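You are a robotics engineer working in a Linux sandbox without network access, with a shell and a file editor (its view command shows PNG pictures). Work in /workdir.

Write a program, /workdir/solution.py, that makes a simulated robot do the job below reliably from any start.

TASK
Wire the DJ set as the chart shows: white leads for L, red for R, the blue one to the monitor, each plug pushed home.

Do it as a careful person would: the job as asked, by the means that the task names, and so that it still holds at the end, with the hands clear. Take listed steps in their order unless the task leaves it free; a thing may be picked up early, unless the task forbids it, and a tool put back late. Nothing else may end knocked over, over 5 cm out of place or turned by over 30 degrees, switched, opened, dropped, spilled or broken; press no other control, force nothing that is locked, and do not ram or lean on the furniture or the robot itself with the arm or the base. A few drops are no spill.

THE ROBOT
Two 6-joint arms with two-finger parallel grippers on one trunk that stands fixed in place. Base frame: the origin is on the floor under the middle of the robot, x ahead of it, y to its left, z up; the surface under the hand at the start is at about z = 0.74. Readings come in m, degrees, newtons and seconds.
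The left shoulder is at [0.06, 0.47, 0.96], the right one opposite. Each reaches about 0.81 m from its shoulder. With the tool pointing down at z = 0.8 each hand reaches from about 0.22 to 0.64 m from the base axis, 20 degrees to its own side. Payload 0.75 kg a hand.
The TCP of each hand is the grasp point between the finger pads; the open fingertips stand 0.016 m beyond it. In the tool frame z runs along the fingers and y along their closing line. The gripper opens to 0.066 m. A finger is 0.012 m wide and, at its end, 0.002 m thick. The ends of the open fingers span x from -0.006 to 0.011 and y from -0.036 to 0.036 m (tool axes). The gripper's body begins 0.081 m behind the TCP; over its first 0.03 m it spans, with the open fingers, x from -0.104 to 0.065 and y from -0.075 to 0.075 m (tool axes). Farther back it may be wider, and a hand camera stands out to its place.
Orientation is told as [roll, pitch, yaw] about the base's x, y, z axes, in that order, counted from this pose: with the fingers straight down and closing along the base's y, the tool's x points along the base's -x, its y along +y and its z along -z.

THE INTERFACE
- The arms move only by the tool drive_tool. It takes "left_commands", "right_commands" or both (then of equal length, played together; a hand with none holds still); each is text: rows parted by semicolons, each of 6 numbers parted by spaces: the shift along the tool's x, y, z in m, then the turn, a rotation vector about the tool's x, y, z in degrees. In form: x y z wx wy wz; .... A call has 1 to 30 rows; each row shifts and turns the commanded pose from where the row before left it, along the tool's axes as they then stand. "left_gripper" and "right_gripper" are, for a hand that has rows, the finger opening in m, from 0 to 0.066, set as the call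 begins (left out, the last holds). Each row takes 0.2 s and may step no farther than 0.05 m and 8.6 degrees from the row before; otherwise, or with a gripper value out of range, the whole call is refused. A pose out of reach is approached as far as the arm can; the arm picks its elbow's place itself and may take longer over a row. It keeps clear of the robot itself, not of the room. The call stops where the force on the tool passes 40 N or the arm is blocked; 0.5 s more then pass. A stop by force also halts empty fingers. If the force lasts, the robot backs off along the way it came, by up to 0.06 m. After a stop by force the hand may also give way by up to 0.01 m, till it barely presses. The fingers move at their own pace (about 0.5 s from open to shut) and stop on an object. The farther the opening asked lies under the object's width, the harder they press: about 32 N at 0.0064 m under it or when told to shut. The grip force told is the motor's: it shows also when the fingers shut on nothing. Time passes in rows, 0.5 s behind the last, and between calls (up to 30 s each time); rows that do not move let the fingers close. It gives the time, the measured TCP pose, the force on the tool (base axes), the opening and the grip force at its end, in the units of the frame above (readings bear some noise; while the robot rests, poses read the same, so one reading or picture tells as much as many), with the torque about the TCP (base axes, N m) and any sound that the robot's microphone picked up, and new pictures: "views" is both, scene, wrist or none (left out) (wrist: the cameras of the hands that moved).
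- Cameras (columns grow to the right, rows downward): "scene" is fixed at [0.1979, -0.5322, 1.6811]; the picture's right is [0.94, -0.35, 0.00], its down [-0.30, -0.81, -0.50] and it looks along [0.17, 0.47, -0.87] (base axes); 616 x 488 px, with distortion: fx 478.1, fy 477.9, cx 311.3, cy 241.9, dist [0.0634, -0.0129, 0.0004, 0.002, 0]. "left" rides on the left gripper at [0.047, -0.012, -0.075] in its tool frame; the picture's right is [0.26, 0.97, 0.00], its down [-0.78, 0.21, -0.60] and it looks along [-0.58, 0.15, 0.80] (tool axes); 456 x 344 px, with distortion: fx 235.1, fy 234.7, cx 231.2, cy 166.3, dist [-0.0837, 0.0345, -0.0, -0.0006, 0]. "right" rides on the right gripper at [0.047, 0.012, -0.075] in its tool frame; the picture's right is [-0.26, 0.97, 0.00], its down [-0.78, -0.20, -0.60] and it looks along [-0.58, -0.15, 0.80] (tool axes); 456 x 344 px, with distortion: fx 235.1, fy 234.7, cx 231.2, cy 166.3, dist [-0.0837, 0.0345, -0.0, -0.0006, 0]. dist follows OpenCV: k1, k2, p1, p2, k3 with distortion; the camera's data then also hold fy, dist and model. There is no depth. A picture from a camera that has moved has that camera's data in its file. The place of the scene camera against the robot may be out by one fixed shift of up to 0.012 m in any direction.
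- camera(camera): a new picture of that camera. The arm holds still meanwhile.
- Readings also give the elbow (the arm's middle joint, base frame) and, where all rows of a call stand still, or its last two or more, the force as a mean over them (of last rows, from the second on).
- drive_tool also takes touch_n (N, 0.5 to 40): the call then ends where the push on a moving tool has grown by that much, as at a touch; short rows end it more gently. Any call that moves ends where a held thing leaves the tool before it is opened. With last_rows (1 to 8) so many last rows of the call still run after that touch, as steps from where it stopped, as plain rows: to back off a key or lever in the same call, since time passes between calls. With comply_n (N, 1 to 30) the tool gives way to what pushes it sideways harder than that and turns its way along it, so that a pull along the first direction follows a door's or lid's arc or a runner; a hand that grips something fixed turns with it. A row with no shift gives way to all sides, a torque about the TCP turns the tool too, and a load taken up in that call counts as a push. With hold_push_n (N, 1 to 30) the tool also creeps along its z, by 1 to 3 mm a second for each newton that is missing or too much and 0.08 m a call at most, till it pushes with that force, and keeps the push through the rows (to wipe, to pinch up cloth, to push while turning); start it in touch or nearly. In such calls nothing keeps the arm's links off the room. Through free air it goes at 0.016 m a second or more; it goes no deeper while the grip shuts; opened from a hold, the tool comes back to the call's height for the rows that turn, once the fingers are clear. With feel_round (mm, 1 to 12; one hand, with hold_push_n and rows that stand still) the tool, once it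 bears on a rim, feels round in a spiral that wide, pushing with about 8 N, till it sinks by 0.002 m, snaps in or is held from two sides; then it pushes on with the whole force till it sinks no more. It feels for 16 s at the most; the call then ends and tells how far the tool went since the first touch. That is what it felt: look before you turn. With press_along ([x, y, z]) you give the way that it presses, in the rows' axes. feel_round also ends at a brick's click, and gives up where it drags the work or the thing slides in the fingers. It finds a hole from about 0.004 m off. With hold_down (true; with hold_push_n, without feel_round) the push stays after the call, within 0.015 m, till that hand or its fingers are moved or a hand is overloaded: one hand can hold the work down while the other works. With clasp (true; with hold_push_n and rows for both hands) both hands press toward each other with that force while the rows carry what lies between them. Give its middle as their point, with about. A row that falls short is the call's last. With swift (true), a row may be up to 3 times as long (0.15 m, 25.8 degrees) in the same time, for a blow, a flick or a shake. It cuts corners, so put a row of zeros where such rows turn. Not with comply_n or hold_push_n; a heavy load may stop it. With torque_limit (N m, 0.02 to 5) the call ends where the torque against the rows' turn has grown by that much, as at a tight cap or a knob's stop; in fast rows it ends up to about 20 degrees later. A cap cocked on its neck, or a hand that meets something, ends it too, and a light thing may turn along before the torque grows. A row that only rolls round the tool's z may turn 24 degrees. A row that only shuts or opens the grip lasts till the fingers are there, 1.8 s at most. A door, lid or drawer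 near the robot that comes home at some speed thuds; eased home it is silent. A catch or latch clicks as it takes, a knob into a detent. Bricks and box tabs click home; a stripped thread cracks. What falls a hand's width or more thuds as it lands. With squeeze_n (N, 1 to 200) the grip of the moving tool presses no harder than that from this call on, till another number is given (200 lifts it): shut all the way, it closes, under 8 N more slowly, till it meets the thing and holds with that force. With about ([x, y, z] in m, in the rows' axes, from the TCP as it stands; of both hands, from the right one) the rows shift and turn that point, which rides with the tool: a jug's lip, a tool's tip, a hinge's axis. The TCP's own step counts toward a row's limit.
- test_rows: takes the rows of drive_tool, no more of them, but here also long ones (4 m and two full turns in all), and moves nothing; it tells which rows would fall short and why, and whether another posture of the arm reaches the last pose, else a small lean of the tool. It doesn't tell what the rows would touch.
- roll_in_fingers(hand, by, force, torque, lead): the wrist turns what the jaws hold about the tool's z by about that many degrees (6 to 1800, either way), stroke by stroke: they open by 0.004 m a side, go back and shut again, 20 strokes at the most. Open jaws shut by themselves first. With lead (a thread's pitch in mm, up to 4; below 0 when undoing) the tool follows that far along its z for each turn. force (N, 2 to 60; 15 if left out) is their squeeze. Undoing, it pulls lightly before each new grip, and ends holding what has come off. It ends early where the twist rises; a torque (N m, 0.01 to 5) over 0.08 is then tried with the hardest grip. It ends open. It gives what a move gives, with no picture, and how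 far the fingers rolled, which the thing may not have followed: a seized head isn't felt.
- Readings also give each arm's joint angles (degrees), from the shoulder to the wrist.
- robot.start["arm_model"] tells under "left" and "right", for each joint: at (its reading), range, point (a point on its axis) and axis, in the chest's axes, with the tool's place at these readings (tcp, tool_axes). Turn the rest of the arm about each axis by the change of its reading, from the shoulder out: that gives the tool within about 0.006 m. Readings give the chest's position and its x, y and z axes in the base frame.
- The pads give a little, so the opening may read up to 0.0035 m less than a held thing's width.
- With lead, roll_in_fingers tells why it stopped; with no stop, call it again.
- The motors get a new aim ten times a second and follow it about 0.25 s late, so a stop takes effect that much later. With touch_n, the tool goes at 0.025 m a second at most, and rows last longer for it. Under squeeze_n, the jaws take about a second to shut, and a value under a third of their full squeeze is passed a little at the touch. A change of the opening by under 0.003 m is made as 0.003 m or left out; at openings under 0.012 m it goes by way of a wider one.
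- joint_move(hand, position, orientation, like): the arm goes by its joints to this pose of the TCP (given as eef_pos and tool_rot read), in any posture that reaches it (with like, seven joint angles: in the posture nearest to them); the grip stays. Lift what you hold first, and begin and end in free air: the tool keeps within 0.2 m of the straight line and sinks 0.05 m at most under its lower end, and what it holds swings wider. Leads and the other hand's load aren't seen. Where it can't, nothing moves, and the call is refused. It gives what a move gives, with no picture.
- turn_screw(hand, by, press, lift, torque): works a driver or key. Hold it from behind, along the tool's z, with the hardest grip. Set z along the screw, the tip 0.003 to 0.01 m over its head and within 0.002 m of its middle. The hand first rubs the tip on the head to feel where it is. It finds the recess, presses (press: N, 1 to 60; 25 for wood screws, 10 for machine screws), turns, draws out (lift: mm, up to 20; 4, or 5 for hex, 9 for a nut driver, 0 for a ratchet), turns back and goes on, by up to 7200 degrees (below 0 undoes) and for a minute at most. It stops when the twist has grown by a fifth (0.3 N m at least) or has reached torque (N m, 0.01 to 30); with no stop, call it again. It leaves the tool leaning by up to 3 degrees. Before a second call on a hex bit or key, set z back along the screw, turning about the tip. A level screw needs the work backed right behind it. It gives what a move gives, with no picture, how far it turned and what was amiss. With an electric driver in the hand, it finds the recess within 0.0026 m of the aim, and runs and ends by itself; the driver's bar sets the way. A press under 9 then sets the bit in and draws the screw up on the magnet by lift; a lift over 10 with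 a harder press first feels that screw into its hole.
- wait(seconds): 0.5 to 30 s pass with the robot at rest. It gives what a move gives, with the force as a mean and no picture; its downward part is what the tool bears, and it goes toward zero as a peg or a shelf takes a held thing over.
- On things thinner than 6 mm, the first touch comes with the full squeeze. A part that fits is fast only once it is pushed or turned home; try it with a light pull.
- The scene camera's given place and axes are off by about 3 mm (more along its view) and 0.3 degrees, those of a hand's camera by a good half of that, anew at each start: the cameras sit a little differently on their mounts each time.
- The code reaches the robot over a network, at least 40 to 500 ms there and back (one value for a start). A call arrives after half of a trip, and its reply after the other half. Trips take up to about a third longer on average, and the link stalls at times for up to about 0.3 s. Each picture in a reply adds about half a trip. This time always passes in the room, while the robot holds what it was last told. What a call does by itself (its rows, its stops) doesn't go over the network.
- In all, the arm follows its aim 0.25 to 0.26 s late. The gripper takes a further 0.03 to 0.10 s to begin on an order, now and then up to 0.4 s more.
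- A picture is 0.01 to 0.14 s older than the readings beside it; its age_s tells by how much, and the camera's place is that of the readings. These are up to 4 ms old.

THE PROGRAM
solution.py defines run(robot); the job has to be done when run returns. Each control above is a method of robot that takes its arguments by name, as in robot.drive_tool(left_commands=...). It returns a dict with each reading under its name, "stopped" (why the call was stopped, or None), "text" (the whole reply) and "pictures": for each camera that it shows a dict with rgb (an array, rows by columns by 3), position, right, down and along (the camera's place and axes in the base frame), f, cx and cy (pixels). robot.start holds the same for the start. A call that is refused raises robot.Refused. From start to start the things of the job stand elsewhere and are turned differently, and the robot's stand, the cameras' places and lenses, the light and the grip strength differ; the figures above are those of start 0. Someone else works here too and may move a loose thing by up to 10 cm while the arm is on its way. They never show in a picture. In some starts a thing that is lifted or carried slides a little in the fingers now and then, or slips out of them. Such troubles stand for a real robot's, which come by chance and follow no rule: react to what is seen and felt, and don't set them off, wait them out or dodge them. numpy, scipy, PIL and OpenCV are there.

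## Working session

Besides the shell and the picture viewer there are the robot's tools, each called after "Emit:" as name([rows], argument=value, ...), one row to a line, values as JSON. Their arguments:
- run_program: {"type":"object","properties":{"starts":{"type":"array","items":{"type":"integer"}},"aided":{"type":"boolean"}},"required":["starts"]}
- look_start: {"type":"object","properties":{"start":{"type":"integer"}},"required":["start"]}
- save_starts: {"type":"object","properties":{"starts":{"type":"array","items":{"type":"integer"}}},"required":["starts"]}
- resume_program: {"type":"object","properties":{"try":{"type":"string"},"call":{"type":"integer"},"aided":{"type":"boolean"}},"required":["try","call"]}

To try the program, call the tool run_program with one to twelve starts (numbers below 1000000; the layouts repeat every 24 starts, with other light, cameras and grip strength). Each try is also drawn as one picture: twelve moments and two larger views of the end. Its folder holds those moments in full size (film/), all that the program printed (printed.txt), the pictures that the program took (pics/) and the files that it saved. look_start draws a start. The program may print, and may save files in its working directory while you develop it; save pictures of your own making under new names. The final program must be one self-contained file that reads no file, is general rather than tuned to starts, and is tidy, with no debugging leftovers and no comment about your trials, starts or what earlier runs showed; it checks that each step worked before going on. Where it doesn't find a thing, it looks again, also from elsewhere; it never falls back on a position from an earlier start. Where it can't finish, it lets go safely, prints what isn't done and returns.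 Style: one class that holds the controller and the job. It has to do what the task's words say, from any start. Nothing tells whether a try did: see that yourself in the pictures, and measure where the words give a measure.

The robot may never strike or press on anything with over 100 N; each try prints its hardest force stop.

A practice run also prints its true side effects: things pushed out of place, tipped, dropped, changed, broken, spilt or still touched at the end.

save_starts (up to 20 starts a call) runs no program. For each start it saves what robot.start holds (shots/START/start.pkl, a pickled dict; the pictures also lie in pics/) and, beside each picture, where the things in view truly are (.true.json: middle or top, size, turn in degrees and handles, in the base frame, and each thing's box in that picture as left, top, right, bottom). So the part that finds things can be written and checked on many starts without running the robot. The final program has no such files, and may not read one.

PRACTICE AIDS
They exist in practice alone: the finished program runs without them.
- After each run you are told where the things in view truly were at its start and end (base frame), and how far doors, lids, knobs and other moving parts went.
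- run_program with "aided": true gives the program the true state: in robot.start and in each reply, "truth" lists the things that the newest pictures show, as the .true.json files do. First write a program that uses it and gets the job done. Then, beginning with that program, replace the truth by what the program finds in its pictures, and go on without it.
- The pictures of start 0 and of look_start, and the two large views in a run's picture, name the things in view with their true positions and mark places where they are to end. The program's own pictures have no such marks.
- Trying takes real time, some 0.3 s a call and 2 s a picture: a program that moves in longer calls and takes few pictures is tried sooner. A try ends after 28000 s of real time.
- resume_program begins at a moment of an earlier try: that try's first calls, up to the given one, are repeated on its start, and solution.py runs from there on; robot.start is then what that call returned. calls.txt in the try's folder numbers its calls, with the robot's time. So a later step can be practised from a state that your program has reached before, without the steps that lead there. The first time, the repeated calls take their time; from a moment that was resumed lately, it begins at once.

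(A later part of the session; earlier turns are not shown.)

```bash
cd /workdir; cat src/60_insert.py
```

```text
    # ---- Plugging in ----

    def at_socket(self, held, name, gap, roll):
        """The tool's pose that holds a plug on a socket's axis, with this gap between tip and face."""
        mouth, inward = self.socket(name)
        return self.holding(held, mouth - inward * (gap + PIN_TIP), heading_of(inward), roll)

    def plan_push(self, side, held, name):
        """The easiest roll for pushing a held plug home."""
        options = [Record(roll=roll * DEG, cost=abs(roll) / 160,
                          poses=[self.at_socket(held, name, gap, roll * DEG) for gap in (HOME, 0.025)])
                   for roll in range(-35, 36, 7)]
        state, self.state[name] = self.state[name], "empty"
        best = self.easiest(side, options, 0.02)
        self.state[name] = state
        return best

    @staticmethod
    def usual_hold(tilt, along=GRIP_AT, deeper=0.0):
        """How a plug lies in fingers that have this tilt to it and reach this much farther round it."""
        axis = np.array([-np.cos(tilt), 0.0, np.sin(tilt)])
        return Record(centre=PAD - Z * deeper - axis * along, axis=axis, doubt=0.001)

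    def tip_offset(self, side, name):
        """The gap between the held plug's tip and a socket's face, and the tip's miss of its axis."""
        (centre, axis), (mouth, inward) = self.in_hand(side), self.socket(name)
        offset = centre + axis * PIN_TIP - mouth
        return -offset @ inward, offset - inward * (offset @ inward)

    def line_up(self, side, name):
        """Bring the held plug's tip before a socket, by sight; the roll that was chosen.

        The first looks are from a little aside, so that the ring shows between the fingers.
        """
        held, device = self.arms[side].held, self.devices[SOCKETS[name].device]
        place, rotation = self.at_socket(held, name, 0.07, self.plan_push(side, held, name).roll)
        self.travel(side, place + rotation @ Y * -0.011 * OUTWARD[side], rotation, look=True)
        views = [self.view(side)]
        self.measure_held(views[0])
        found = self.search(name, views, 0.016, [device.heading]) and self.refine(name, views)
        if not found and SOCKETS[name].device != "mixer":
            device.lost = True
            raise RuntimeError("the socket %s is not seen" % name)
        plan = self.plan_push(side, held, name)
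        if plan.ease < -1.85:
            raise RuntimeError("this grip does not reach %s" % name)
        for gap, aside in ((0.03, 0.007), (0.012, 0.0)):
            place, rotation = self.at_socket(held, name, gap, plan.roll)
            place = place + rotation @ (np.cross(Y, held.axis) * 0.7 - Y * OUTWARD[side]) * aside
            self.move({side: [(place - level(device.heading) * 0.008, rotation), (place, rotation)]}, 0.008, look=True)
            views.append(self.view(side))
            self.measure_held(views[-1])
            if not self.refine(name, views):
                raise RuntimeError("the socket %s was lost from sight" % name)
        return plan.roll

    def push(self, side, name, roll, force, lean):
        """Push along a socket's axis and lean a little: each joint is bent by just the share that it bears."""
        arm, inward = self.arms[side], self.socket(name)[1]
        place, rotation = self.at_socket(arm.held, name, self.tip_offset(side, name)[0] - 0.004, roll)
        q, load = self.solve(side, place, rotation), force * inward + lean
        jacobian = self.forward(side, q + arm.offset, True)
        bend = jacobian.T @ np.r_[load, np.cross(rotation @ arm.held.centre, load)] / STIFFNESS
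        sliding = np.clip(np.linalg.solve(jacobian, np.r_[inward, 0, 0, 0]) / 0.5, -1, 1)
        sag, play = self.slack(side, q)
        command = q + sag + play * sliding + bend
        self.send({side: [(arm.command + command) / 2, command, command]})

    def press(self, side, name, roll, goal, force, most, yield_from=np.inf):
        """Push on, harder when the plug sticks; the force that got its gap under goal, or None.

        A plug jams when it is pressed sideways, so from the given force on the hand leans away from that.
        """
        gap, inward, lean = self.tip_offset(side, name)[0], self.socket(name)[1], np.zeros(3)
        while gap > goal:
            if force > most or self.snapped or self.reply["stopped"] or self.reply[side + "_opening"] < 0.002:
                return None
            self.push(side, name, roll, force, lean)
            before, gap = gap, self.tip_offset(side, name)[0]
            if before - gap < 0.0015:
                felt = np.array(self.reply[side + "_wrist_force"])
                lean = np.clip(lean + 0.7 * (felt - inward * (felt @ inward)) * (force >= yield_from), -15, 15)
                force += 4
        return force

    def ease_off(self, side, **options):
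        q = self.joints(side)
        self.send({side: list(np.linspace(self.arms[side].command, q + self.slack(side, q)[0], 3)[1:])}, **options)

    def enter(self, side, name, roll):
        """Put the pin into the hole before it; False if it only meets the face.

        Pictures tell directions better than distances, so a touch corrects the socket's distance.
        """
        arm, device = self.arms[side], self.devices[SOCKETS[name].device]
        held, inward, nearer = arm.held, level(device.heading), HALO[SOCKETS[name].colour]
        self.snapped = False
        for aside, up in ((0, 0.5), (0, 0.5), (0, 2.5), (0, -1.5), (2, 0.5), (-2, 0.5)):
            (place, rotation), aim = self.pose(side), (np.cross(Z, inward) * aside + Z * up) / 1000
            sight = self.socket(name)[0] - place - rotation @ arm.mount[0]
            device.centre += aim - sight * nearer / (sight @ inward)
            for gaps in ([0.005], [0.012, 0.005], [0.012, 0.005]):
                self.move({side: [self.at_socket(held, name, gap, roll) for gap in gaps]}, 0.003)
                if norm(self.tip_offset(side, name)[1]) < 0.001:
                    break
            self.feel(side, [self.at_socket(held, name, -0.003, roll)], 0.002)
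            self.press(side, name, roll, -0.009, 0, 4)
            stall = self.tip_offset(side, name)[0]
            if stall < -0.003 and self.press(side, name, roll, max(stall - 0.004, -0.014), 4,
                                             16 if stall < -0.007 else 12):
                return True
            place, rotation = self.pose(side)
            device.centre -= aim
            self.move({side: [self.at_socket(held, name, max(stall, 0) + 0.012, roll)]}, 0.005, look=True)
            view = self.view(side)
            self.measure_held(view)
            self.refine(name, [view])
            tip = place + rotation @ (held.centre + held.axis * PIN_TIP)
            nearer = np.clip((self.socket(name)[0] - tip) @ inward + 0.001, -0.003, 0.005)
        return False

    def push_home(self, side, name, roll):
        """Push the held plug until it snaps or slides in the fingers, and follow a device that gives way."""
        held, device = self.arms[side].held, self.devices[SOCKETS[name].device]
        stood, lay, force = device.centre.copy(), held.centre, 4
        for _ in range(8):
            force = self.press(side, name, roll, HOME - 0.004, force, 36, 16)
            self.ease_off(side, look=True)
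            if not self.measure_held(self.view(side)):
                break
            beyond = HOME - self.tip_offset(side, name)[0]
            if beyond > 0.003:
                device.centre += level(device.heading) * (beyond + 0.004 * (not self.snapped))
            if self.snapped or force is None or norm(held.centre - lay) > 0.008 or norm(device.centre - stood) > 0.05:
                break
        device.lost |= norm(device.centre - stood) > 0.005

    def plug_in(self, side, name):
        """Plug the held plug into a socket and let go of it."""
        for _ in range(2):
            roll = self.line_up(side, name)
            if self.enter(side, name, roll):
                self.push_home(side, name, roll)
                if self.snapped or self.tip_offset(side, name)[0] < -0.015 or self.reply[side + "_opening"] < 0.01:
                    self.state[name] = "home" if self.snapped else "in"
                    return self.release(side)
                self.move({side: [self.at_socket(self.arms[side].held, name, 0.03, roll)]}, 0.005)
                break
        self.devices[SOCKETS[name].device].lost = True
        raise RuntimeError("the pin did not go into %s" % name)

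    # ---- Checking ----

    def inspect(self, name, view):
        """The gap of the plug that a view shows in a socket, or None; notes where its device has got to."""
        (mouth, inward), colour, plug = self.socket(name), SOCKETS[name].colour, None
        for aside, out in itertools.product((0, -0.007, 0.007, -0.014, 0.014), np.arange(-2, 5) * 0.005):
            if not plug or plug.share < 0.85:
                fit = self.fit_plug(view, colour, mouth + np.cross(Z, inward) * aside - inward * (BODY_HALF + out),
                                    inward, Z, (0.005, 0.003, 0.0007, 8 * DEG, 2 * DEG), bare=False, shaded=True)
                plug = fit if not plug or fit.share > plug.share + 0.03 else plug
        if plug.share < 0.6:
            return None
        self.hide_plug(view, plug.centre, plug.axis, False)
        ring = max((self.fit_ring([view], colour, plug.centre + plug.axis * (BODY_HALF + out), heading_of(plug.axis),
                                  (0.01, 0.01, 0.001, 0.001)) for out in np.arange(5) * 0.005), key=lambda r: r.share)
        if ring.share < 0.5:
            return None
        device = self.devices[SOCKETS[name].device]
        if abs(ring.heading - device.heading) > 5 * DEG and SOCKETS[name].device != "mixer":
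            device.heading = ring.heading
        device.centre += ring.centre - self.socket(name)[0]
        lines = np.column_stack([plug.axis, unit(view.place - ring.centre)])
        return np.linalg.lstsq(lines, ring.centre - plug.centre, rcond=None)[0][0] - PIN_TIP

    def check(self, name):
        """Look how a plug sits in its socket, and push it home from behind unless it is."""
        self.checks[name] += 1
        plug, holds = self.plugs[name], [self.usual_hold(degrees * DEG, SHOVE_AT, 0.005) for degrees in (20, 28, 36)]
        plan, held = max(((self.plan_push(side, held, name), held) for held in holds for side in SIDES),
                         key=lambda pair: pair[0].ease)
        side, inward, gap, views = plan.side, self.socket(name)[1], None, []
        for back, aside, up in ((0.015, 0.0, 0.04), (0.0, 0.012, 0.07), (0.04, -0.012, 0.04)):
            place, rotation = self.at_socket(held, name, HOME + back, plan.roll)
            self.travel(side, place + np.cross(Z, inward) * aside + Z * up, rotation, opening=0.05, look=True)
            views.append(self.view(side))
            gap = self.inspect(name, self.view(side))
            if gap is not None:
                break
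        if gap is None and len(self.search(name, views, 0.02, [heading_of(inward)])) > 1:
            self.state[name], plug.seen = "empty", False
            plug.centre, plug.axis = np.r_[(self.socket(name)[0] - inward * 0.05)[:2], TABLE + BODY_RADIUS], inward
            raise RuntimeError("the plug has come out of %s" % name)
        if self.state[name] == "home" and (gap is None or gap < HOME + 0.003):
            self.state[name] = "checked"
            return
        gap = HOME + 0.012 if gap is None else gap
        place, rotation = self.at_socket(held, name, gap, plan.roll)
        self.move({side: [(place + Z * 0.03, rotation)]}, 0.015, opening=0.024)
        self.feel(side, [(place + Z * 0.01, rotation), (place, rotation)], 0.005)
        self.grip(side, 0.0)
        self.arms[side].held, held.plug, self.snapped = held, plug, False
        self.press(side, name, plan.roll, HOME - 0.016, 0, 36, 0)
        self.ease_off(side)
        self.state[name] = "home" if self.snapped or gap < HOME + 0.002 and self.checks[name] > 2 else "in"
        self.release(side)
```

```bash
cd /workdir; cat src/70_job.py
```

```text
    # ---- The job ----

    def prepare(self):
        """Calibrate the arms, find the devices and the plugs and choose a socket for each plug."""
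        views = self.tour(CALIBRATION_TOUR)
        for stations in SURVEYS:
            self.overview = self.tour(stations)
            views += self.overview
            if self.calibrate(views):
                self.note(views)
                self.find_devices(views)
                if not all(plug.seen for plug in self.loose()):
                    self.survey(True)
                for colour in COLOURS:
                    self.pair_up(colour)
                self.surveyed = True
                return True
        raise RuntimeError("the row of devices was not found")

    def plan(self, plug, name):
        """The arm and tilt with which a plug is most easily both taken and pushed home."""
        plans = []
        for side, degrees in itertools.product(SIDES, (12, 18, 24, 30, 36)):
            grasp = self.plan_grasp(side, plug, [degrees * DEG], 20)
            if grasp.ease > 0:
                grasp.ease = min(grasp.ease, self.plan_push(side, self.usual_hold(grasp.tilt), name).ease)
                grasp.ease *= 1 - abs(degrees - 22) / 80 if grasp.ease > 0 else 1
            plans.append(grasp)
        return max(plans, key=lambda plan: plan.ease)

    def outward(self, plug):
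        """How far a plug lies from the mixer's middle toward the side that its lead goes to."""
        return (plug.centre[1] - self.devices["mixer"].centre[1]) * OUTWARD[GOES[plug.socket]]

    def to_draw(self, plug):
        """Whether this is the outer plug of a loose lead whose other plug is not yet clear of the middle."""
        mate = self.plugs[MATE[plug.socket]]
        if plug.socket not in LANE or self.state[mate.socket] != "empty" or plug.draws > 7 or mate.laid and mate.seen:
            return False
        end = self.outward(mate) + LEAD_SPAN if mate.seen else self.outward(plug)
        return end < DRAWN[GOES[plug.socket]] - 0.04

    def blocking(self, plug):
        """The loose plug that would lie worst under or beyond this one's cord once that is in.

        Gives it with the harm, from 0 to 1, and the place where it would be out of the way.
        """
        socket, mouth = SOCKETS[plug.socket], self.socket(plug.socket)[0]
        worst = Record(plug=None, harm=0.0)
        for other in self.loose():
            if other is not plug and other.centre is not None:
                sense, (out, aside, _) = np.sign(SOCKETS[other.socket].along - socket.along), mouth - other.centre
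                shortfall = (0.07 if out < 0.08 else 0.045) + aside * sense
                harm = np.clip(shortfall / 0.045, 0, 1)
                harm *= np.clip((0.2 - out) / 0.04, 0, 1) if socket.device == "mixer" else 1
                if harm > worst.harm:
                    worst = Record(plug=other, harm=harm, place=other.centre + Y * sense * (shortfall + 0.04))
        return worst

    def urgency(self, plug):
        """Leads are drawn out from the nearest on; then the mixer is wired from its ends inward, and the rest."""
        if self.to_draw(plug):
            rank = 8 - plug.centre[0] - (not plug.seen)
        else:
            inner = 3 + plug.centre[0] + 1.5 * abs(SOCKETS[plug.socket].along)
            rank = (plug.socket not in LANE) * inner - self.blocking(plug).harm
        return rank - 2 * (plug.tries // 6)

    def any_grasp(self, plug, liked=None):
        """The easiest grasp of a plug that is only to be moved, by the liked arm if that can."""
        grasps = [self.plan_grasp(side, plug, np.array([30, 20, 40, 10, 0]) * DEG, 35) for side in SIDES]
        return max(grasps, key=lambda grasp: grasp.ease + (grasp.side == liked))

    def take(self, plug, liked=None):
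        """Pick up a plug that is only to be moved; the arm's side."""
        grasp = self.any_grasp(plug, liked)
        if grasp.ease < -1.9:
            plug.balks = 2
            raise RuntimeError("a %s plug is out of reach" % plug.colour)
        self.pick(grasp.side, plug, grasp.tilt, 35)
        return grasp.side

    def draw_out(self, plug):
        """Draw a lead a stretch toward its side and note which lead of the other side it catches and drags along.

        The other hand holds back a lead that it has caught before.
        """
        side, mate, caught = GOES[plug.socket], self.plugs[MATE[plug.socket]], self.plugs.get(plug.caught)
        before = {other.socket: self.outward(other) for other in self.loose()
                  if other.seen and GOES[other.socket] != side}
        plug.draws += 1
        if plug.caught in before and caught.balks == 0 and self.outward(plug) + self.outward(caught) > 0.4 and all(
                self.any_grasp(own, GOES[own.socket]).side == GOES[own.socket] for own in (plug, caught)):
            self.take(caught, OTHER[side])
        rest = DRAWN[side] - self.outward(plug)
        aim = plug.centre + Y * OUTWARD[side] * (rest if rest < 0.25 else rest / 2)
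        aim[0] += (mate.centre[0] - aim[0]) / 2 if mate.seen else 0
        self.lay_down(self.take(plug, side), (aim, Y * OUTWARD[side]))
        plug.draws += 2 * (DRAWN[side] - self.outward(plug) > rest - 0.03)
        self.let_go()
        self.survey(False)
        drag, name = max(((place - self.outward(self.plugs[name]), name) for name, place in before.items()),
                         default=(0, None))
        if drag > 0.05:
            plug.caught = name if name in LANE else MATE[name]
            self.plugs[plug.caught].caught = plug.socket

    def connect(self, plug):
        """Take a plug to its socket or, if that is awkward from where it lies, to a better place."""
        blocked = self.blocking(plug)
        if blocked.harm > 0.6 and blocked.plug.seen and blocked.plug.shifts < 1:
            blocked.plug.shifts += 1
            return self.lay_down(self.take(blocked.plug), (blocked.place, blocked.plug.axis))
        if DEVICES[SOCKETS[plug.socket].device].loose:
            self.devices[SOCKETS[plug.socket].device].lost = True
            self.find_devices([self.look_at(self.socket(plug.socket)[0], 0.22), *self.overview])
        plan = self.plan(plug, plug.socket)
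        if plan.ease < (0 if plug.laid else 0.4):
            return self.lay_down(self.take(plug))
        self.pick(plan.side, plug, plan.tilt, 20)
        held = self.arms[plan.side].held
        if held.axis @ self.usual_hold(plan.tilt).axis < np.cos(14 * DEG) or (
                self.plan_push(plan.side, held, plug.socket).ease < -1.8):
            return self.lay_down(plan.side)
        self.plug_in(plan.side, plug.socket)

    def next_plug(self, loose):
        """Look round and return the most urgent of these plugs; if that isn't seen, look again thoroughly."""
        for thorough in (False, True):
            if thorough or not self.surveyed:
                self.survey(thorough)
            plug = max((plug for plug in loose if plug.centre is not None), key=self.urgency, default=None)
            if plug and (plug.seen or thorough):
                return plug
        for plug in loose:
            plug.tries += 5
        raise RuntimeError("no plug is found to go on with")

    def step(self):
        """Do the next piece of the job; False if none is left."""
        unsure = [name for name, state in self.state.items() if state in ("in", "home") and self.checks[name] < 8]
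        urgent = [name for name in unsure if self.state[name] == "in"]
        loose = [plug for plug in self.loose() if plug.tries < 15]
        if urgent or unsure and not loose:
            self.check((urgent or unsure)[0])
        elif loose:
            plug = self.next_plug(loose)
            hard = plug.balks > 1 or not plug.seen
            action = self.tug if hard else self.draw_out if self.to_draw(plug) else self.connect
            plug.tries += action != self.draw_out
            self.surveyed = False
            action(plug)
        return bool(unsure or loose)

    def let_go(self):
        """Lay down whatever is held, or note where it fell, and steady an arm that was stopped."""
        for side, arm in self.arms.items():
            if arm.held and self.reply[side + "_opening"] < 0.004:
                centre, axis = self.in_hand(side)
                plug, arm.held = arm.held.plug, None
                plug.centre, plug.axis, plug.seen = np.r_[centre[:2], TABLE + BODY_RADIUS], axis, False
            if arm.adrift:
                place, rotation = self.pose(side)
                if place[2] < 0.86:
                    self.move({side: [(place + Z * 0.04 - X * 0.02, rotation)]}, 0.012)
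                self.anchor(side)
            if arm.held:
                self.lay_down(side)

    def withdraw(self):
        self.tour(SURVEYS[0][:1])
        return True

    def attempt(self, action):
        """The result of an action begun with free hands, or None after a setback."""
        try:
            self.let_go()
            return action()
        except (RuntimeError, self.robot.Refused) as setback:
            print("Setback:", setback)
            return None

    def wire(self):
        """Do the job, take the hands away and print what isn't done."""
        if self.attempt(self.prepare) or self.attempt(self.prepare):
            for _ in range(120):
                if self.attempt(self.step) is False:
                    break
        if not any(self.attempt(self.withdraw) for _ in range(3)):
            for side in SIDES:
                self.grip(side, 0.03)
        undone = [name for name, state in self.state.items() if state not in ("home", "checked")]
        print("Not done: " + ", ".join(undone) if undone else "All plugs are home.")


def run(robot):
    Wiring(robot).wire()
```

```bash
cd /workdir; cat src/50_pick.py src/40_track.py
```

```text
    # ---- Picking up and laying down ----

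    def in_hand(self, side):
        """The middle and the axis of the held plug in the base frame."""
        held, (place, rotation) = self.arms[side].held, self.pose(side)
        return place + rotation @ held.centre, rotation @ held.axis

    @staticmethod
    def grasp(plug, tilt, roll, along=GRIP_AT, radius=BODY_RADIUS):
        """The pose in which the shut pads lie on a plug or a piece of cord and the fingertips on the table."""
        rotation = attitude(heading_of(plug.axis), tilt, roll)
        rise = turn(level(heading_of(plug.axis)) * roll) @ Z
        tips = np.vstack([(FINGER[:4] + Y * radius) * [1, sense, 1] for sense in (1, -1)])
        place = plug.centre + plug.axis * along - rotation @ PAD
        place = place + rise * (TABLE - place[2] - (tips @ rotation[2]).min()) / rise[2]
        return Record(place=place, rotation=rotation, rise=rise, tilt=tilt, roll=roll,
                      hover=place + rise * 0.065 - plug.axis * 0.02)

    def plan_grasp(self, side, plug, tilts, most_roll):
        """The easiest grasp; a roll makes it shallow."""
        options = [self.grasp(plug, tilt, roll * DEG)
                   for tilt in tilts for roll in range(-most_roll, most_roll + 1, 5)]
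        for option in options:
            option.cost = abs(option.roll) / (70 * DEG)
            option.poses = [(place, option.rotation)
                            for place in (option.place, option.place + option.rise * 0.03, option.hover)]
        return self.easiest(side, options, 0.026)

    def free_spot(self, view, plug):
        """Where along a plug, and how wide, the fingers find least in their way; whether a cord lies ahead."""
        steps = np.arange(-34, 35) * 0.0015
        local = lattice(steps, steps, [0.0])[:, :, 0]
        clutter = self.clutter(view, plug.centre - Z * 0.002 + local @ turn(Z * heading_of(plug.axis)).T)
        along, aside = local[..., 0], np.abs(local[..., 1])

        liked = ((GRIP_AT, 0.026), (0.001, 0.02), (-0.011, 0.02), (0.009, 0.026))[plug.misgrips % 4]

        def trouble(option):
            swept = (np.abs(along - option[0]) < 0.009) & (aside > 0.0095) & (aside < option[1] / 2 + 0.005)
            return clutter[swept].mean() + (8 + 12 * plug.misgrips) * np.abs(np.subtract(option, liked)).sum()

        spot, opening = min(itertools.product(np.arange(-0.011, 0.01, 0.002), (0.02, 0.026)), key=trouble)
        ahead = (along > spot) & (along < PIN_TIP + 0.003) & (aside > 0.0095) & (aside < 0.014)
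        return spot, opening, clutter[ahead].mean() > 0.06

    def pick(self, side, plug, tilt, most_roll):
        """Take a plug off the table and measure it in the fingers."""
        grasp, expected = self.plan_grasp(side, plug, [tilt], most_roll), Record(**vars(plug))
        plug.balks += 1
        self.travel(side, grasp.hover, grasp.rotation, opening=0.04, look=True)
        view, plug.seen = self.view(side), False
        self.note([view], [plug.colour])
        grasp = self.plan_grasp(side, plug, [tilt], most_roll)
        if (not plug.seen or norm(plug.centre - expected.centre) > 0.03 or plug.axis @ expected.axis < 0.8
                or grasp.ease < -1.8):
            raise RuntimeError("a %s plug is not where it was" % plug.colour)
        spot, opening, covered = self.free_spot(view, plug)
        grasp = self.grasp(plug, tilt, grasp.roll, spot)
        self.move({side: [(grasp.place + grasp.rise * 0.024, grasp.rotation)]}, 0.015, opening=opening, look=True)
        near = self.fit_plug(self.view(side), plug.colour, plug.centre, plug.axis)
        if near.share > 0.6:
            plug.centre, plug.axis = near.centre, near.axis
        grasp = self.grasp(plug, tilt, grasp.roll, spot)
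        poses, sink = [(grasp.place + grasp.rise * 0.016, grasp.rotation)], 0.002
        for _ in range(3):
            self.feel(side, poses + [(grasp.place - Z * sink, grasp.rotation)], 0.005)
            short = self.pose(side)[0][2] - grasp.place[2]
            if short < 0.0012 + 0.008 * abs(grasp.roll):
                break
            poses, sink = [], sink + 0.002
        self.grip(side, 0.0)
        if not self.lift(side, plug, grasp.rise, covered):
            plug.misgrips, plug.seen = plug.misgrips + 1, False
            self.release(side)
            raise RuntimeError("the fingers did not get a %s plug alone" % plug.colour)
        plug.balks = 0

    def lift(self, side, plug, rise, covered):
        """Lift the gripped plug, from under a cord if it is covered; False if the fingers hold something else."""
        def fits():
            return abs(self.reply[side + "_opening"] - 0.0126) < 0.0022

        (place, rotation), back = self.pose(side), level(heading_of(plug.axis)) * -0.05 * covered
        if self.reply[side + "_opening"] > 0.0148:
            self.feel(side, [(place + rise * 0.012 - plug.axis * 0.02, rotation)], 0.004)
        if not fits():
            return False
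        self.arms[side].held = Record(plug=plug, centre=(plug.centre - place) @ rotation * [1, 0, 1],
                                      axis=unit(plug.axis @ rotation * [1, 0, 1]), doubt=0.001)
        poses = [(place + back + rise * 0.004, rotation)] if covered else []
        self.move({side: poses + [(place + back + rise * 0.055, rotation)]}, 0.015, look=True)
        if self.measure_held(self.view(side)) and fits():
            return True
        self.feel(side, [(place + back + rise * 0.006, rotation)], 0.01)
        return False

    def measure_held(self, view):
        """Measure the held plug and hide it in the view; it counts as shifted only if that fits clearly better."""
        held, (place, rotation), soft = self.arms[view.side].held, view.tool, Record(**vars(view))
        soft.layers = cv2.GaussianBlur(view.layers, (0, 0), 0.5)
        soft.layers[..., SEEN] = 1
        self.hide_finger(soft, -OUTWARD[view.side])

        def fit(slide, pitch, doubt):
            axis = rotation @ turn(Y * pitch * DEG) @ held.axis
            return self.fit_plug(soft, held.plug.colour, place + rotation @ held.centre + axis * slide, axis,
                                 -rotation[:, 2], doubt * np.array([1, 0.3, 0.6, 5, 20]), shaded=True)

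        best = fit(0, 0, held.doubt)
        needed = best.share + (0.15 if held.doubt < 0.001 else 0.08)
        for slide, pitch in itertools.product((0, -0.005, 0.005, -0.011, 0.011), (0, -10, 10)):
            other = fit(slide, pitch, 0.002) if needed < 0.9 else best
            if other.share > needed:
                best, needed = other, other.share + 0.03
        if best.share > 0.5:
            held.centre, held.axis, held.doubt = (best.centre - place) @ rotation, best.axis @ rotation, 0.0002
        self.hide_plug(view, place + rotation @ held.centre, rotation @ held.axis)
        return best.share > 0.5

    @staticmethod
    def holding(held, centre, heading, roll):
        """The tool's pose that puts the held plug level at this place and heading."""
        swing = np.cross(held.axis, -X)
        rotation = attitude(heading, 0.0, roll) @ turn(swing * np.arccos(-held.axis[0]) / max(norm(swing), 1e-9))
        return centre - rotation @ held.centre, rotation

    def lay_down(self, side, aim=None):
        """Lay the held plug on a free spot near the aim, or near the hand, from which it can go to its socket."""
        held = self.arms[side].held
        plug, (centre, axis), best = held.plug, aim or self.in_hand(side), None
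        spots = [Record(centre=place, axis=way, cost=norm(place - centre) + 0.1 * norm(way - axis) + crowding)
                 for place, crowding in self.free_places(plug) for way in map(level, np.arange(-90, 91, 30) * DEG)]
        for spot in sorted(spots, key=lambda s: s.cost):
            if best and 0.6 - 2 * spot.cost <= best.worth:
                break
            option = self.easiest(side, [
                Record(cost=abs(roll) / 60, poses=[self.holding(held, spot.centre, heading_of(spot.axis), roll * DEG)])
                for roll in (0, -10, 10)], 0.026)
            if option.ease > 0:
                option.ease = min(self.plan(spot, plug.socket).ease, 0.6)
            option.spot, option.worth = spot, max(option.ease, -0.5 - 3 * (option.room < 0.33)) - 2 * spot.cost
            if not best or option.worth > best.worth:
                best = option
        place, rotation = best.poses[0]
        self.travel(side, place + Z * 0.02, rotation)
        self.feel(side, [(place + Z * 0.001, rotation)], 0.005)
        plug.centre, plug.axis, plug.seen, plug.laid = best.spot.centre, best.spot.axis, False, True
        self.release(side)
        self.follow(plug)

    def follow(self, plug):
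        """Expect a lead's other plug to have been drawn after this one."""
        mate = self.plugs[MATE[plug.socket]]
        if mate.centre is not None and norm(mate.centre - plug.centre) > LEAD_LENGTH:
            mate.axis = unit(mate.centre - plug.centre)
            mate.centre, mate.seen = plug.centre + mate.axis * LEAD_SPAN, False

    def release(self, side):
        """Open the fingers and draw them up, off the plug and clear of the cords."""
        self.arms[side].held = None
        self.grip(side, 0.026)
        place, rotation = self.pose(side)
        rise, back = unit(Z - rotation[:, 1] * rotation[2, 1]), rotation[:, 0] * [1, 1, 0]
        self.move({side: [(place + rise * up + back * aft, rotation)
                          for up, aft in ((0.02, 0.0), (0.05, 0.012), (0.1, 0.025))]}, 0.015)

    def plan_cord_grasp(self, plug):
        """The easiest grasp of a free piece of the cord behind a plug, or None if no cord is seen there."""
        shows, options = self.tracer(plug.colour), []
        points = self.trace(plug, 20 if plug.tugs % 2 == 0 else 40, shows)[0][0]
        shown = shows(points)
        liked = (0.05, 0.1, 0.15)[plug.tugs % 3]
        for k in range(2, len(points) - 1):
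            if shown[:k + 2].mean() > 0.6 and shown[k - 1:k + 2].min() > 0.5:
                axis, patch = unit(points[k - 1] - points[k + 1]), lattice(*[np.arange(-24, 25)] * 2, [0]) * 0.0015
                along, aside = np.abs(patch[:, :, 0] @ axis), norm(np.cross(patch[:, :, 0], axis))
                clutter = np.max([self.clutter(view, points[k] + patch[:, :, 0]) for view in self.overview], axis=0)
                crowding = clutter[(along < 0.012) & (aside > 0.006) & (aside < 0.02)].mean()
                for sense, tilt, roll in itertools.product((1, -1), (0, 20), (0, -15, 15)):
                    piece = Record(centre=points[k], axis=axis * sense)
                    option = self.grasp(piece, tilt * DEG, roll * DEG, 0.0, CORD_RADIUS)
                    option.point = points[k]
                    option.cost = 1.5 * crowding + 2 * abs(k * 0.01 - CONE_END - liked) + abs(roll) / 70
                    option.poses = [(option.place + option.rise * up, option.rotation) for up in (0, 0.03, 0.07)]
                    options.append(option)
        return options and max((self.easiest(side, [Record(**vars(option)) for option in options], 0.022)
                                for side in SIDES), key=lambda option: option.ease)

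    def tug(self, plug):
        """Drag a plug that can't be taken to a free place by its cord."""
        grasp, drags, face = self.plan_cord_grasp(plug), [], self.devices["mixer"].centre[0]
        plug.tugs, plug.balks = plug.tugs + 1, 1
        if not grasp:
            plug.tries += 4
            raise RuntimeError("neither a %s plug nor its cord is seen" % plug.colour)
        side, span = grasp.side, norm(grasp.point - plug.centre)
        for place, crowding in self.free_places(plug):
            end = place + unit(place - plug.centre) * span
            if 0.05 < norm(place - plug.centre) < 0.2 and self.within_lead(plug, end, -0.06 - span):
                shift = (end - grasp.point) * [1, 1, 0]
                drags.append(Record(centre=place, cost=crowding + 2 * norm(shift) + 4 * max(end[0] + 0.19 - face, 0),
                                    poses=[(grasp.place + shift + Z * 0.01, grasp.rotation)]))
        drag = self.easiest(side, drags, 0.022)
        if not drag or min(grasp.ease, drag.ease) < -1.9:
            plug.tries += 2
            raise RuntimeError("the cord of a %s plug is out of reach" % plug.colour)
        self.travel(side, *grasp.poses[2], opening=0.022)
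        self.feel(side, [grasp.poses[1], (grasp.place - Z * 0.003, grasp.rotation)], 0.006)
        if self.reply[side + "_wrist_force"][2] > 17:
            self.feel(side, [grasp.poses[0]], 0.006)
        self.grip(side, 0.0)
        if self.reply[side + "_opening"] > 0.0006:
            self.move({side: [(grasp.place + grasp.rise * 0.02, grasp.rotation), drag.poses[0]]}, 0.015)
            plug.centre, plug.axis = drag.centre, unit(plug.centre - drag.centre)
        plug.seen = plug.sought = False
        self.release(side)
    # ---- Keeping track of the plugs ----

    def tour(self, stations, sides=SIDES):
        """Views from these stations; the right hand starts from the last, so the hands stay apart."""
        views = []
        for pair in zip(stations, stations[::-1]):
            goals = {side: self.station(side, *station) for side, station in zip(SIDES, pair) if side in sides}
            self.move({side: self.way(side, *goal) if self.devices else [goal] for side, goal in goals.items()},
                      opening=0.066, look=True)
            views += [self.view(side) for side in goals]
        return views

    def look_at(self, point, short):
        """A view of a point by the nearer hand."""
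        side = min(SIDES, key=lambda s: norm(point - self.arms[s].shoulder))
        self.travel(side, *self.viewpoint(side, point, short), opening=0.066, look=True)
        return self.view(side)

    def loose(self):
        """The plugs that are in no socket."""
        return [plug for name, plug in self.plugs.items() if self.state[name] == "empty"]

    def in_view(self, view, plug):
        """Whether a view shows the whole of a plug's last known place from well above."""
        return plug.centre is not None and unit(view.place - plug.centre)[2] > 0.6 and (
            self.sample(view, plug.centre + np.outer([-0.03, 0, 0.03], plug.axis))[:, SEEN].min() > 0.99)

    def faces(self, view, mouth):
        """Whether a view shows the whole of a socket's place from in front."""
        return norm(mouth - view.place) < 0.4 and unit(mouth - view.place)[0] > 0.55 and (
            self.sample(view, mouth + np.array([Y, -Y, Z, -Z]) * 0.02)[:, SEEN].min() > 0.99)

    def plugs_on_table(self, views, known):
        """The plugs of the known ones' colours that these views show on the table, each from its best view."""
        taken = [self.socket(name)[0] - self.socket(name)[1] * BODY_HALF
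                 for name in SOCKETS if self.state[name] != "empty"]
        found = []
        for view in views:
            fits = self.find_plugs(view, {plug.colour for plug in known})
            for plug in known:
                if self.in_view(view, plug) and all(norm(fit.centre - plug.centre) > 0.012 for fit in fits):
                    fit = self.fit_plug(view, plug.colour, plug.centre, plug.axis)
                    if fit.share > 0.6 and norm(fit.centre - plug.centre) < 0.005:
                        fit.likeness = max(fit.likeness, 0.7)
                        fits.append(fit)
            for fit in fits:
                sight = unit(fit.centre - view.place)
                fit.worth = fit.share + min(fit.likeness, 1.0) - 0.4 * norm(fit.centre - view.place)
                if fit.worth > 1.15 and not self.under_devices(fit.centre) and all(
                        norm(np.cross(centre - view.place, sight)) > 0.012 for centre in taken):
                    found.append(fit)
        plugs = []
        for plug in sorted(found, key=lambda p: -p.worth):
            if not any(p.colour == plug.colour and norm(p.centre - plug.centre) < 0.012 for p in plugs):
                plugs.append(plug)
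        return plugs

    def note(self, views, colours=COLOURS, were=None):
        """Match the plugs in these views to the known ones, so that each keeps its socket.

        Plugs that are dragged along keep their heading; one long sought may be any that is left over.
        were holds the known plugs as they lay before.
        """
        known = [plug for plug in self.loose() if plug.colour in colours]
        found = self.plugs_on_table(views, known)
        cost = np.full((len(known), len(found) + len(known)), 9.0)
        for row, plug in enumerate(known):
            if were:
                vars(plug).update(were[plug.socket])
            in_view = any(self.in_view(view, plug) for view in views)
            cost[row, len(found) + row] = 0.1 if in_view or plug.sought or plug.centre is None else 0.02
            plug.seen &= not in_view
            for column, other in enumerate(found):
                if other.colour == plug.colour and self.within_lead(plug, other.centre, 0.04):
                    change, sure = 0.055, np.clip((other.worth - 1.4) / 0.25, 0, 1)
                    if plug.centre is not None:
                        gap = norm(plug.centre - other.centre)
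                        change = min(gap, 0.03 + 0.25 * gap) + 0.06 * (1 - plug.axis @ other.axis)
                    change = change * (4 - 3 * sure) - 0.2 * sure
                    cost[row, column] = min(change, 0.055 + 0.1 * change) if plug.sought else change
        for row, column in zip(*linear_sum_assignment(cost)):
            if column < len(found):
                known[row].centre, known[row].axis, known[row].seen = found[column].centre, found[column].axis, True

    def within_lead(self, plug, place, slack):
        """Whether a plug can lie at this place, given where its other end is plugged in."""
        if self.state[MATE[plug.socket]] == "empty":
            return True
        mouth, inward = self.socket(MATE[plug.socket])
        return norm(place - mouth + inward * BODY_HALF) < LEAD_LENGTH + slack

    def survey(self, thorough):
        """Look the table over, and again from elsewhere while a plug is newly missing or, if thorough, any."""
        def missing():
            return [plug for plug in self.loose() if not plug.seen and (thorough or not plug.sought)]

        self.overview, were = [], {plug.socket: dict(vars(plug)) for plug in self.loose()}
        for stations, short in zip(SURVEYS, (0.12, 0.03, 0.22)):
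            self.overview += self.tour(stations)
            self.note(self.overview, COLOURS, were)
            for plug in missing()[:3]:
                if plug.centre is not None and not plug.seen:
                    self.overview.append(self.look_at(plug.centre, short))
                    self.note(self.overview, [plug.colour], were)
            if not missing():
                break
        for plug in self.loose():
            plug.sought = not plug.seen
        self.find_devices(self.overview)
        for colour in {plug.colour for plug in self.loose()} - {"blue"}:
            self.sort_out(colour)
        self.surveyed = True

    def pair_up(self, colour):
        """Share out the plugs of a colour among its sockets by how its untouched leads lie."""
        names = [name for name, socket in SOCKETS.items() if socket.colour == colour]
        middle = self.devices["mixer"].centre[1]

        def cost(plugs):
            total, centres = 0.0, {name: plug.centre for name, plug in zip(names, plugs)}
            for outer, inner in (pair for pair in CHART if pair[0] in names):
                outward, farther = OUTWARD[GOES[outer]], LANE[outer] - 1
                ends = [(centres[name], sense) for name, sense in ((outer, outward), (inner, -outward))
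                        if centres[name] is not None]
                total -= sum(20 * sense * (centre[1] - middle) + farther * centre[0] for centre, sense in ends)
                if len(ends) == 2:
                    total += (max(PLATFORM_EDGE + 0.04 - centres[outer][0], 0) / 0.04)**2
                    span = ends[0][0] - ends[1][0]
                    total += 2 * np.log1p(((norm(span) - LEAD_SPAN) / 0.008)**2) + (span[0] / 0.08)**2
            return total

        self.share_out(names, cost)

    def sort_out(self, colour):
        """Give loose plugs of a colour other sockets where their cords clearly show that they were mixed up."""
        joins, names = self.joins(colour), [plug.socket for plug in self.loose() if plug.colour == colour]

        def cost(plugs):
            new = {**self.plugs, **dict(zip(names, plugs))}
            changes = [(self.plugs[name].centre, new[name].centre) for name in names if new[name].socket != name]
            return (sum(min(joins.get((new[outer].socket, new[inner].socket), 3), 8) for outer, inner in CHART)
                    + sum(1.5 + (0 if a is None or b is None else 3 * norm(a - b)) for a, b in changes))

        self.share_out(names, cost)

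    def share_out(self, names, cost):
        """Deal the plugs of these sockets out anew in the order that costs least."""
        for name, plug in zip(names, min(itertools.permutations(self.plugs[name] for name in names), key=cost)):
            self.plugs[name], plug.socket = plug, name

    def find_devices(self, views):
        """Locate by an empty socket the devices that are lost or that these views don't show in their places."""
        for title, device in self.devices.items():
            names = [name for name in SOCKETS if SOCKETS[name].device == title and self.state[name] == "empty"]
            due = [(name, view) for name in names for view in views if self.faces(view, self.socket(name)[0])]
            if due and title != "mixer" and not device.lost:
                device.lost = not any(self.search(name, [view], 0.012, [device.heading]) for name, view in due)
            for short in (None, 0.22, 0.3, 0.16):
                if names and device.lost:
                    views = views + [self.look_at(device.centre, short)] if short else views
                    device.lost = not any(self.locate(name, views) for name in names)

    def table_grid(self):
        """Places on the table before the row, 1.5 mm apart, at the height of a cord."""
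        return lattice(np.arange(0.16, 0.62, 0.0015), np.arange(-0.64, 0.64, 0.0015) + self.devices["mixer"].centre[1],
                       [TABLE + CORD_RADIUS])[:, :, 0]

    def free_places(self, plug):
        """Places where a plug may lie, each with a cost for the cords and other plugs that are there already."""
        grid, mixer = self.table_grid(), self.devices["mixer"].centre
        clutter = grid[np.max([self.clutter(view, grid) for view in self.overview], axis=0) > 0.5]
        offsets = clutter - plug.centre
        clutter = clutter[(np.abs(offsets @ plug.axis) > 0.06) | (norm(np.cross(offsets, plug.axis)) > 0.011)]
        along = np.linspace(-DRAWN["right"], DRAWN["left"], 48) + mixer[1]
        places = lattice(np.arange(mixer[0] - 0.07, 0.24, -0.015), along, [TABLE + BODY_RADIUS]).reshape(-1, 3)
        return [(place, min(np.interp(norm(clutter - place), (0.017, 0.023, 0.04), (0.005, 0.0004, 0)).sum(), 0.6))
                for place in places if self.within_lead(plug, place, -0.06)]

    def tracer(self, colour):
        """A function that tells for points how surely the last survey shows a cord of this colour there."""
        grid = self.table_grid()
        tints = [self.table_map(view, grid, True)[..., COLOURS.index(colour)] for view in self.overview]
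        tints = [np.pad(np.clip(cv2.GaussianBlur(tint, (0, 0), 0.7) / 0.2, 0, 1), 1) for tint in tints]

        def shows(points):
            sure = 0
            for view, tint in zip(self.overview, tints):
                rays = points - view.place
                shadows = view.place + rays * (grid[0, 0, 2] - view.place[2]) / rays[:, 2:] - grid[0, 0]
                cells = np.clip(np.round(shadows[:, :2] / 0.0015) + 1, 0, np.array(tint.shape) - 1).astype(int)
                sure = np.maximum(sure, tint[cells[:, 0], cells[:, 1]])
            return sure

        return shows

    def trace(self, plug, count, shows):
        """Likely courses of the cord behind a plug, the best first: points 0.01 m apart, last headings, scores."""
        start, axis, rise = plug.centre, plug.axis, 0.0
        if self.state[plug.socket] != "empty":
            mouth, axis = self.socket(plug.socket)
            start, rise = mouth - axis * BODY_HALF, mouth[2] - TABLE - CORD_RADIUS
        heights = TABLE + CORD_RADIUS + rise * np.cos(np.minimum(np.arange(count + 1) / HANG, 1) * np.pi / 2)**2
        paths = np.r_[(start + axis * CONE_END)[:2], heights[0]][None, None]
        headings, scores, bends = np.array([heading_of(-axis)]), np.zeros(1), np.arange(-5, 6) * 7 * DEG
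        for fall in np.diff(heights):
            headings, ends = (headings[:, None] + bends).ravel(), np.repeat(paths[:, -1], len(bends), axis=0)
            steps = np.column_stack([np.cos(headings), np.sin(headings), 0 * headings]) * np.sqrt(1e-4 - fall**2)
            steps[:, 2] = fall
            scores = (scores[:, None] - 2 * bends**2).ravel() + (shows(ends + steps / 2) + shows(ends + steps)) / 2
            order = np.argsort(-scores)
            kinds = np.round(np.column_stack([ends + steps, headings]) / [0.003, 0.003, 1, 14 * DEG]) @ [1e6, 1e3, 0, 1]
            best = order[np.sort(np.unique(kinds[order], return_index=True)[1])[:600]]
            paths = np.concatenate([paths[best // len(bends)], (ends + steps)[best, None]], axis=1)
            headings, scores = headings[best], scores[best]
        return paths, headings, scores

    def joins(self, colour):
        """For pairs of plugs of a colour, how much worse their cords' courses fit if they are one cord."""
        shows, costs = self.tracer(colour), {}
        halves = {name: self.trace(plug, 25, shows) for name, plug in self.plugs.items()
                  if plug.colour == colour and (plug.seen or self.state[name] != "empty")}
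        for one, other in itertools.combinations(halves, 2):
            (paths, headings, scores), (other_paths, other_headings, other_scores) = halves[one], halves[other]
            apart = norm(paths[:, None, -1] - other_paths[:, -1])
            strain = apart / 0.01 + 10 * (1 + np.cos(headings[:, None] - other_headings))
            costs[one, other] = costs[other, one] = (
                scores[0] + other_scores[0] - (scores[:, None] + other_scores - strain).max())
        return costs
```

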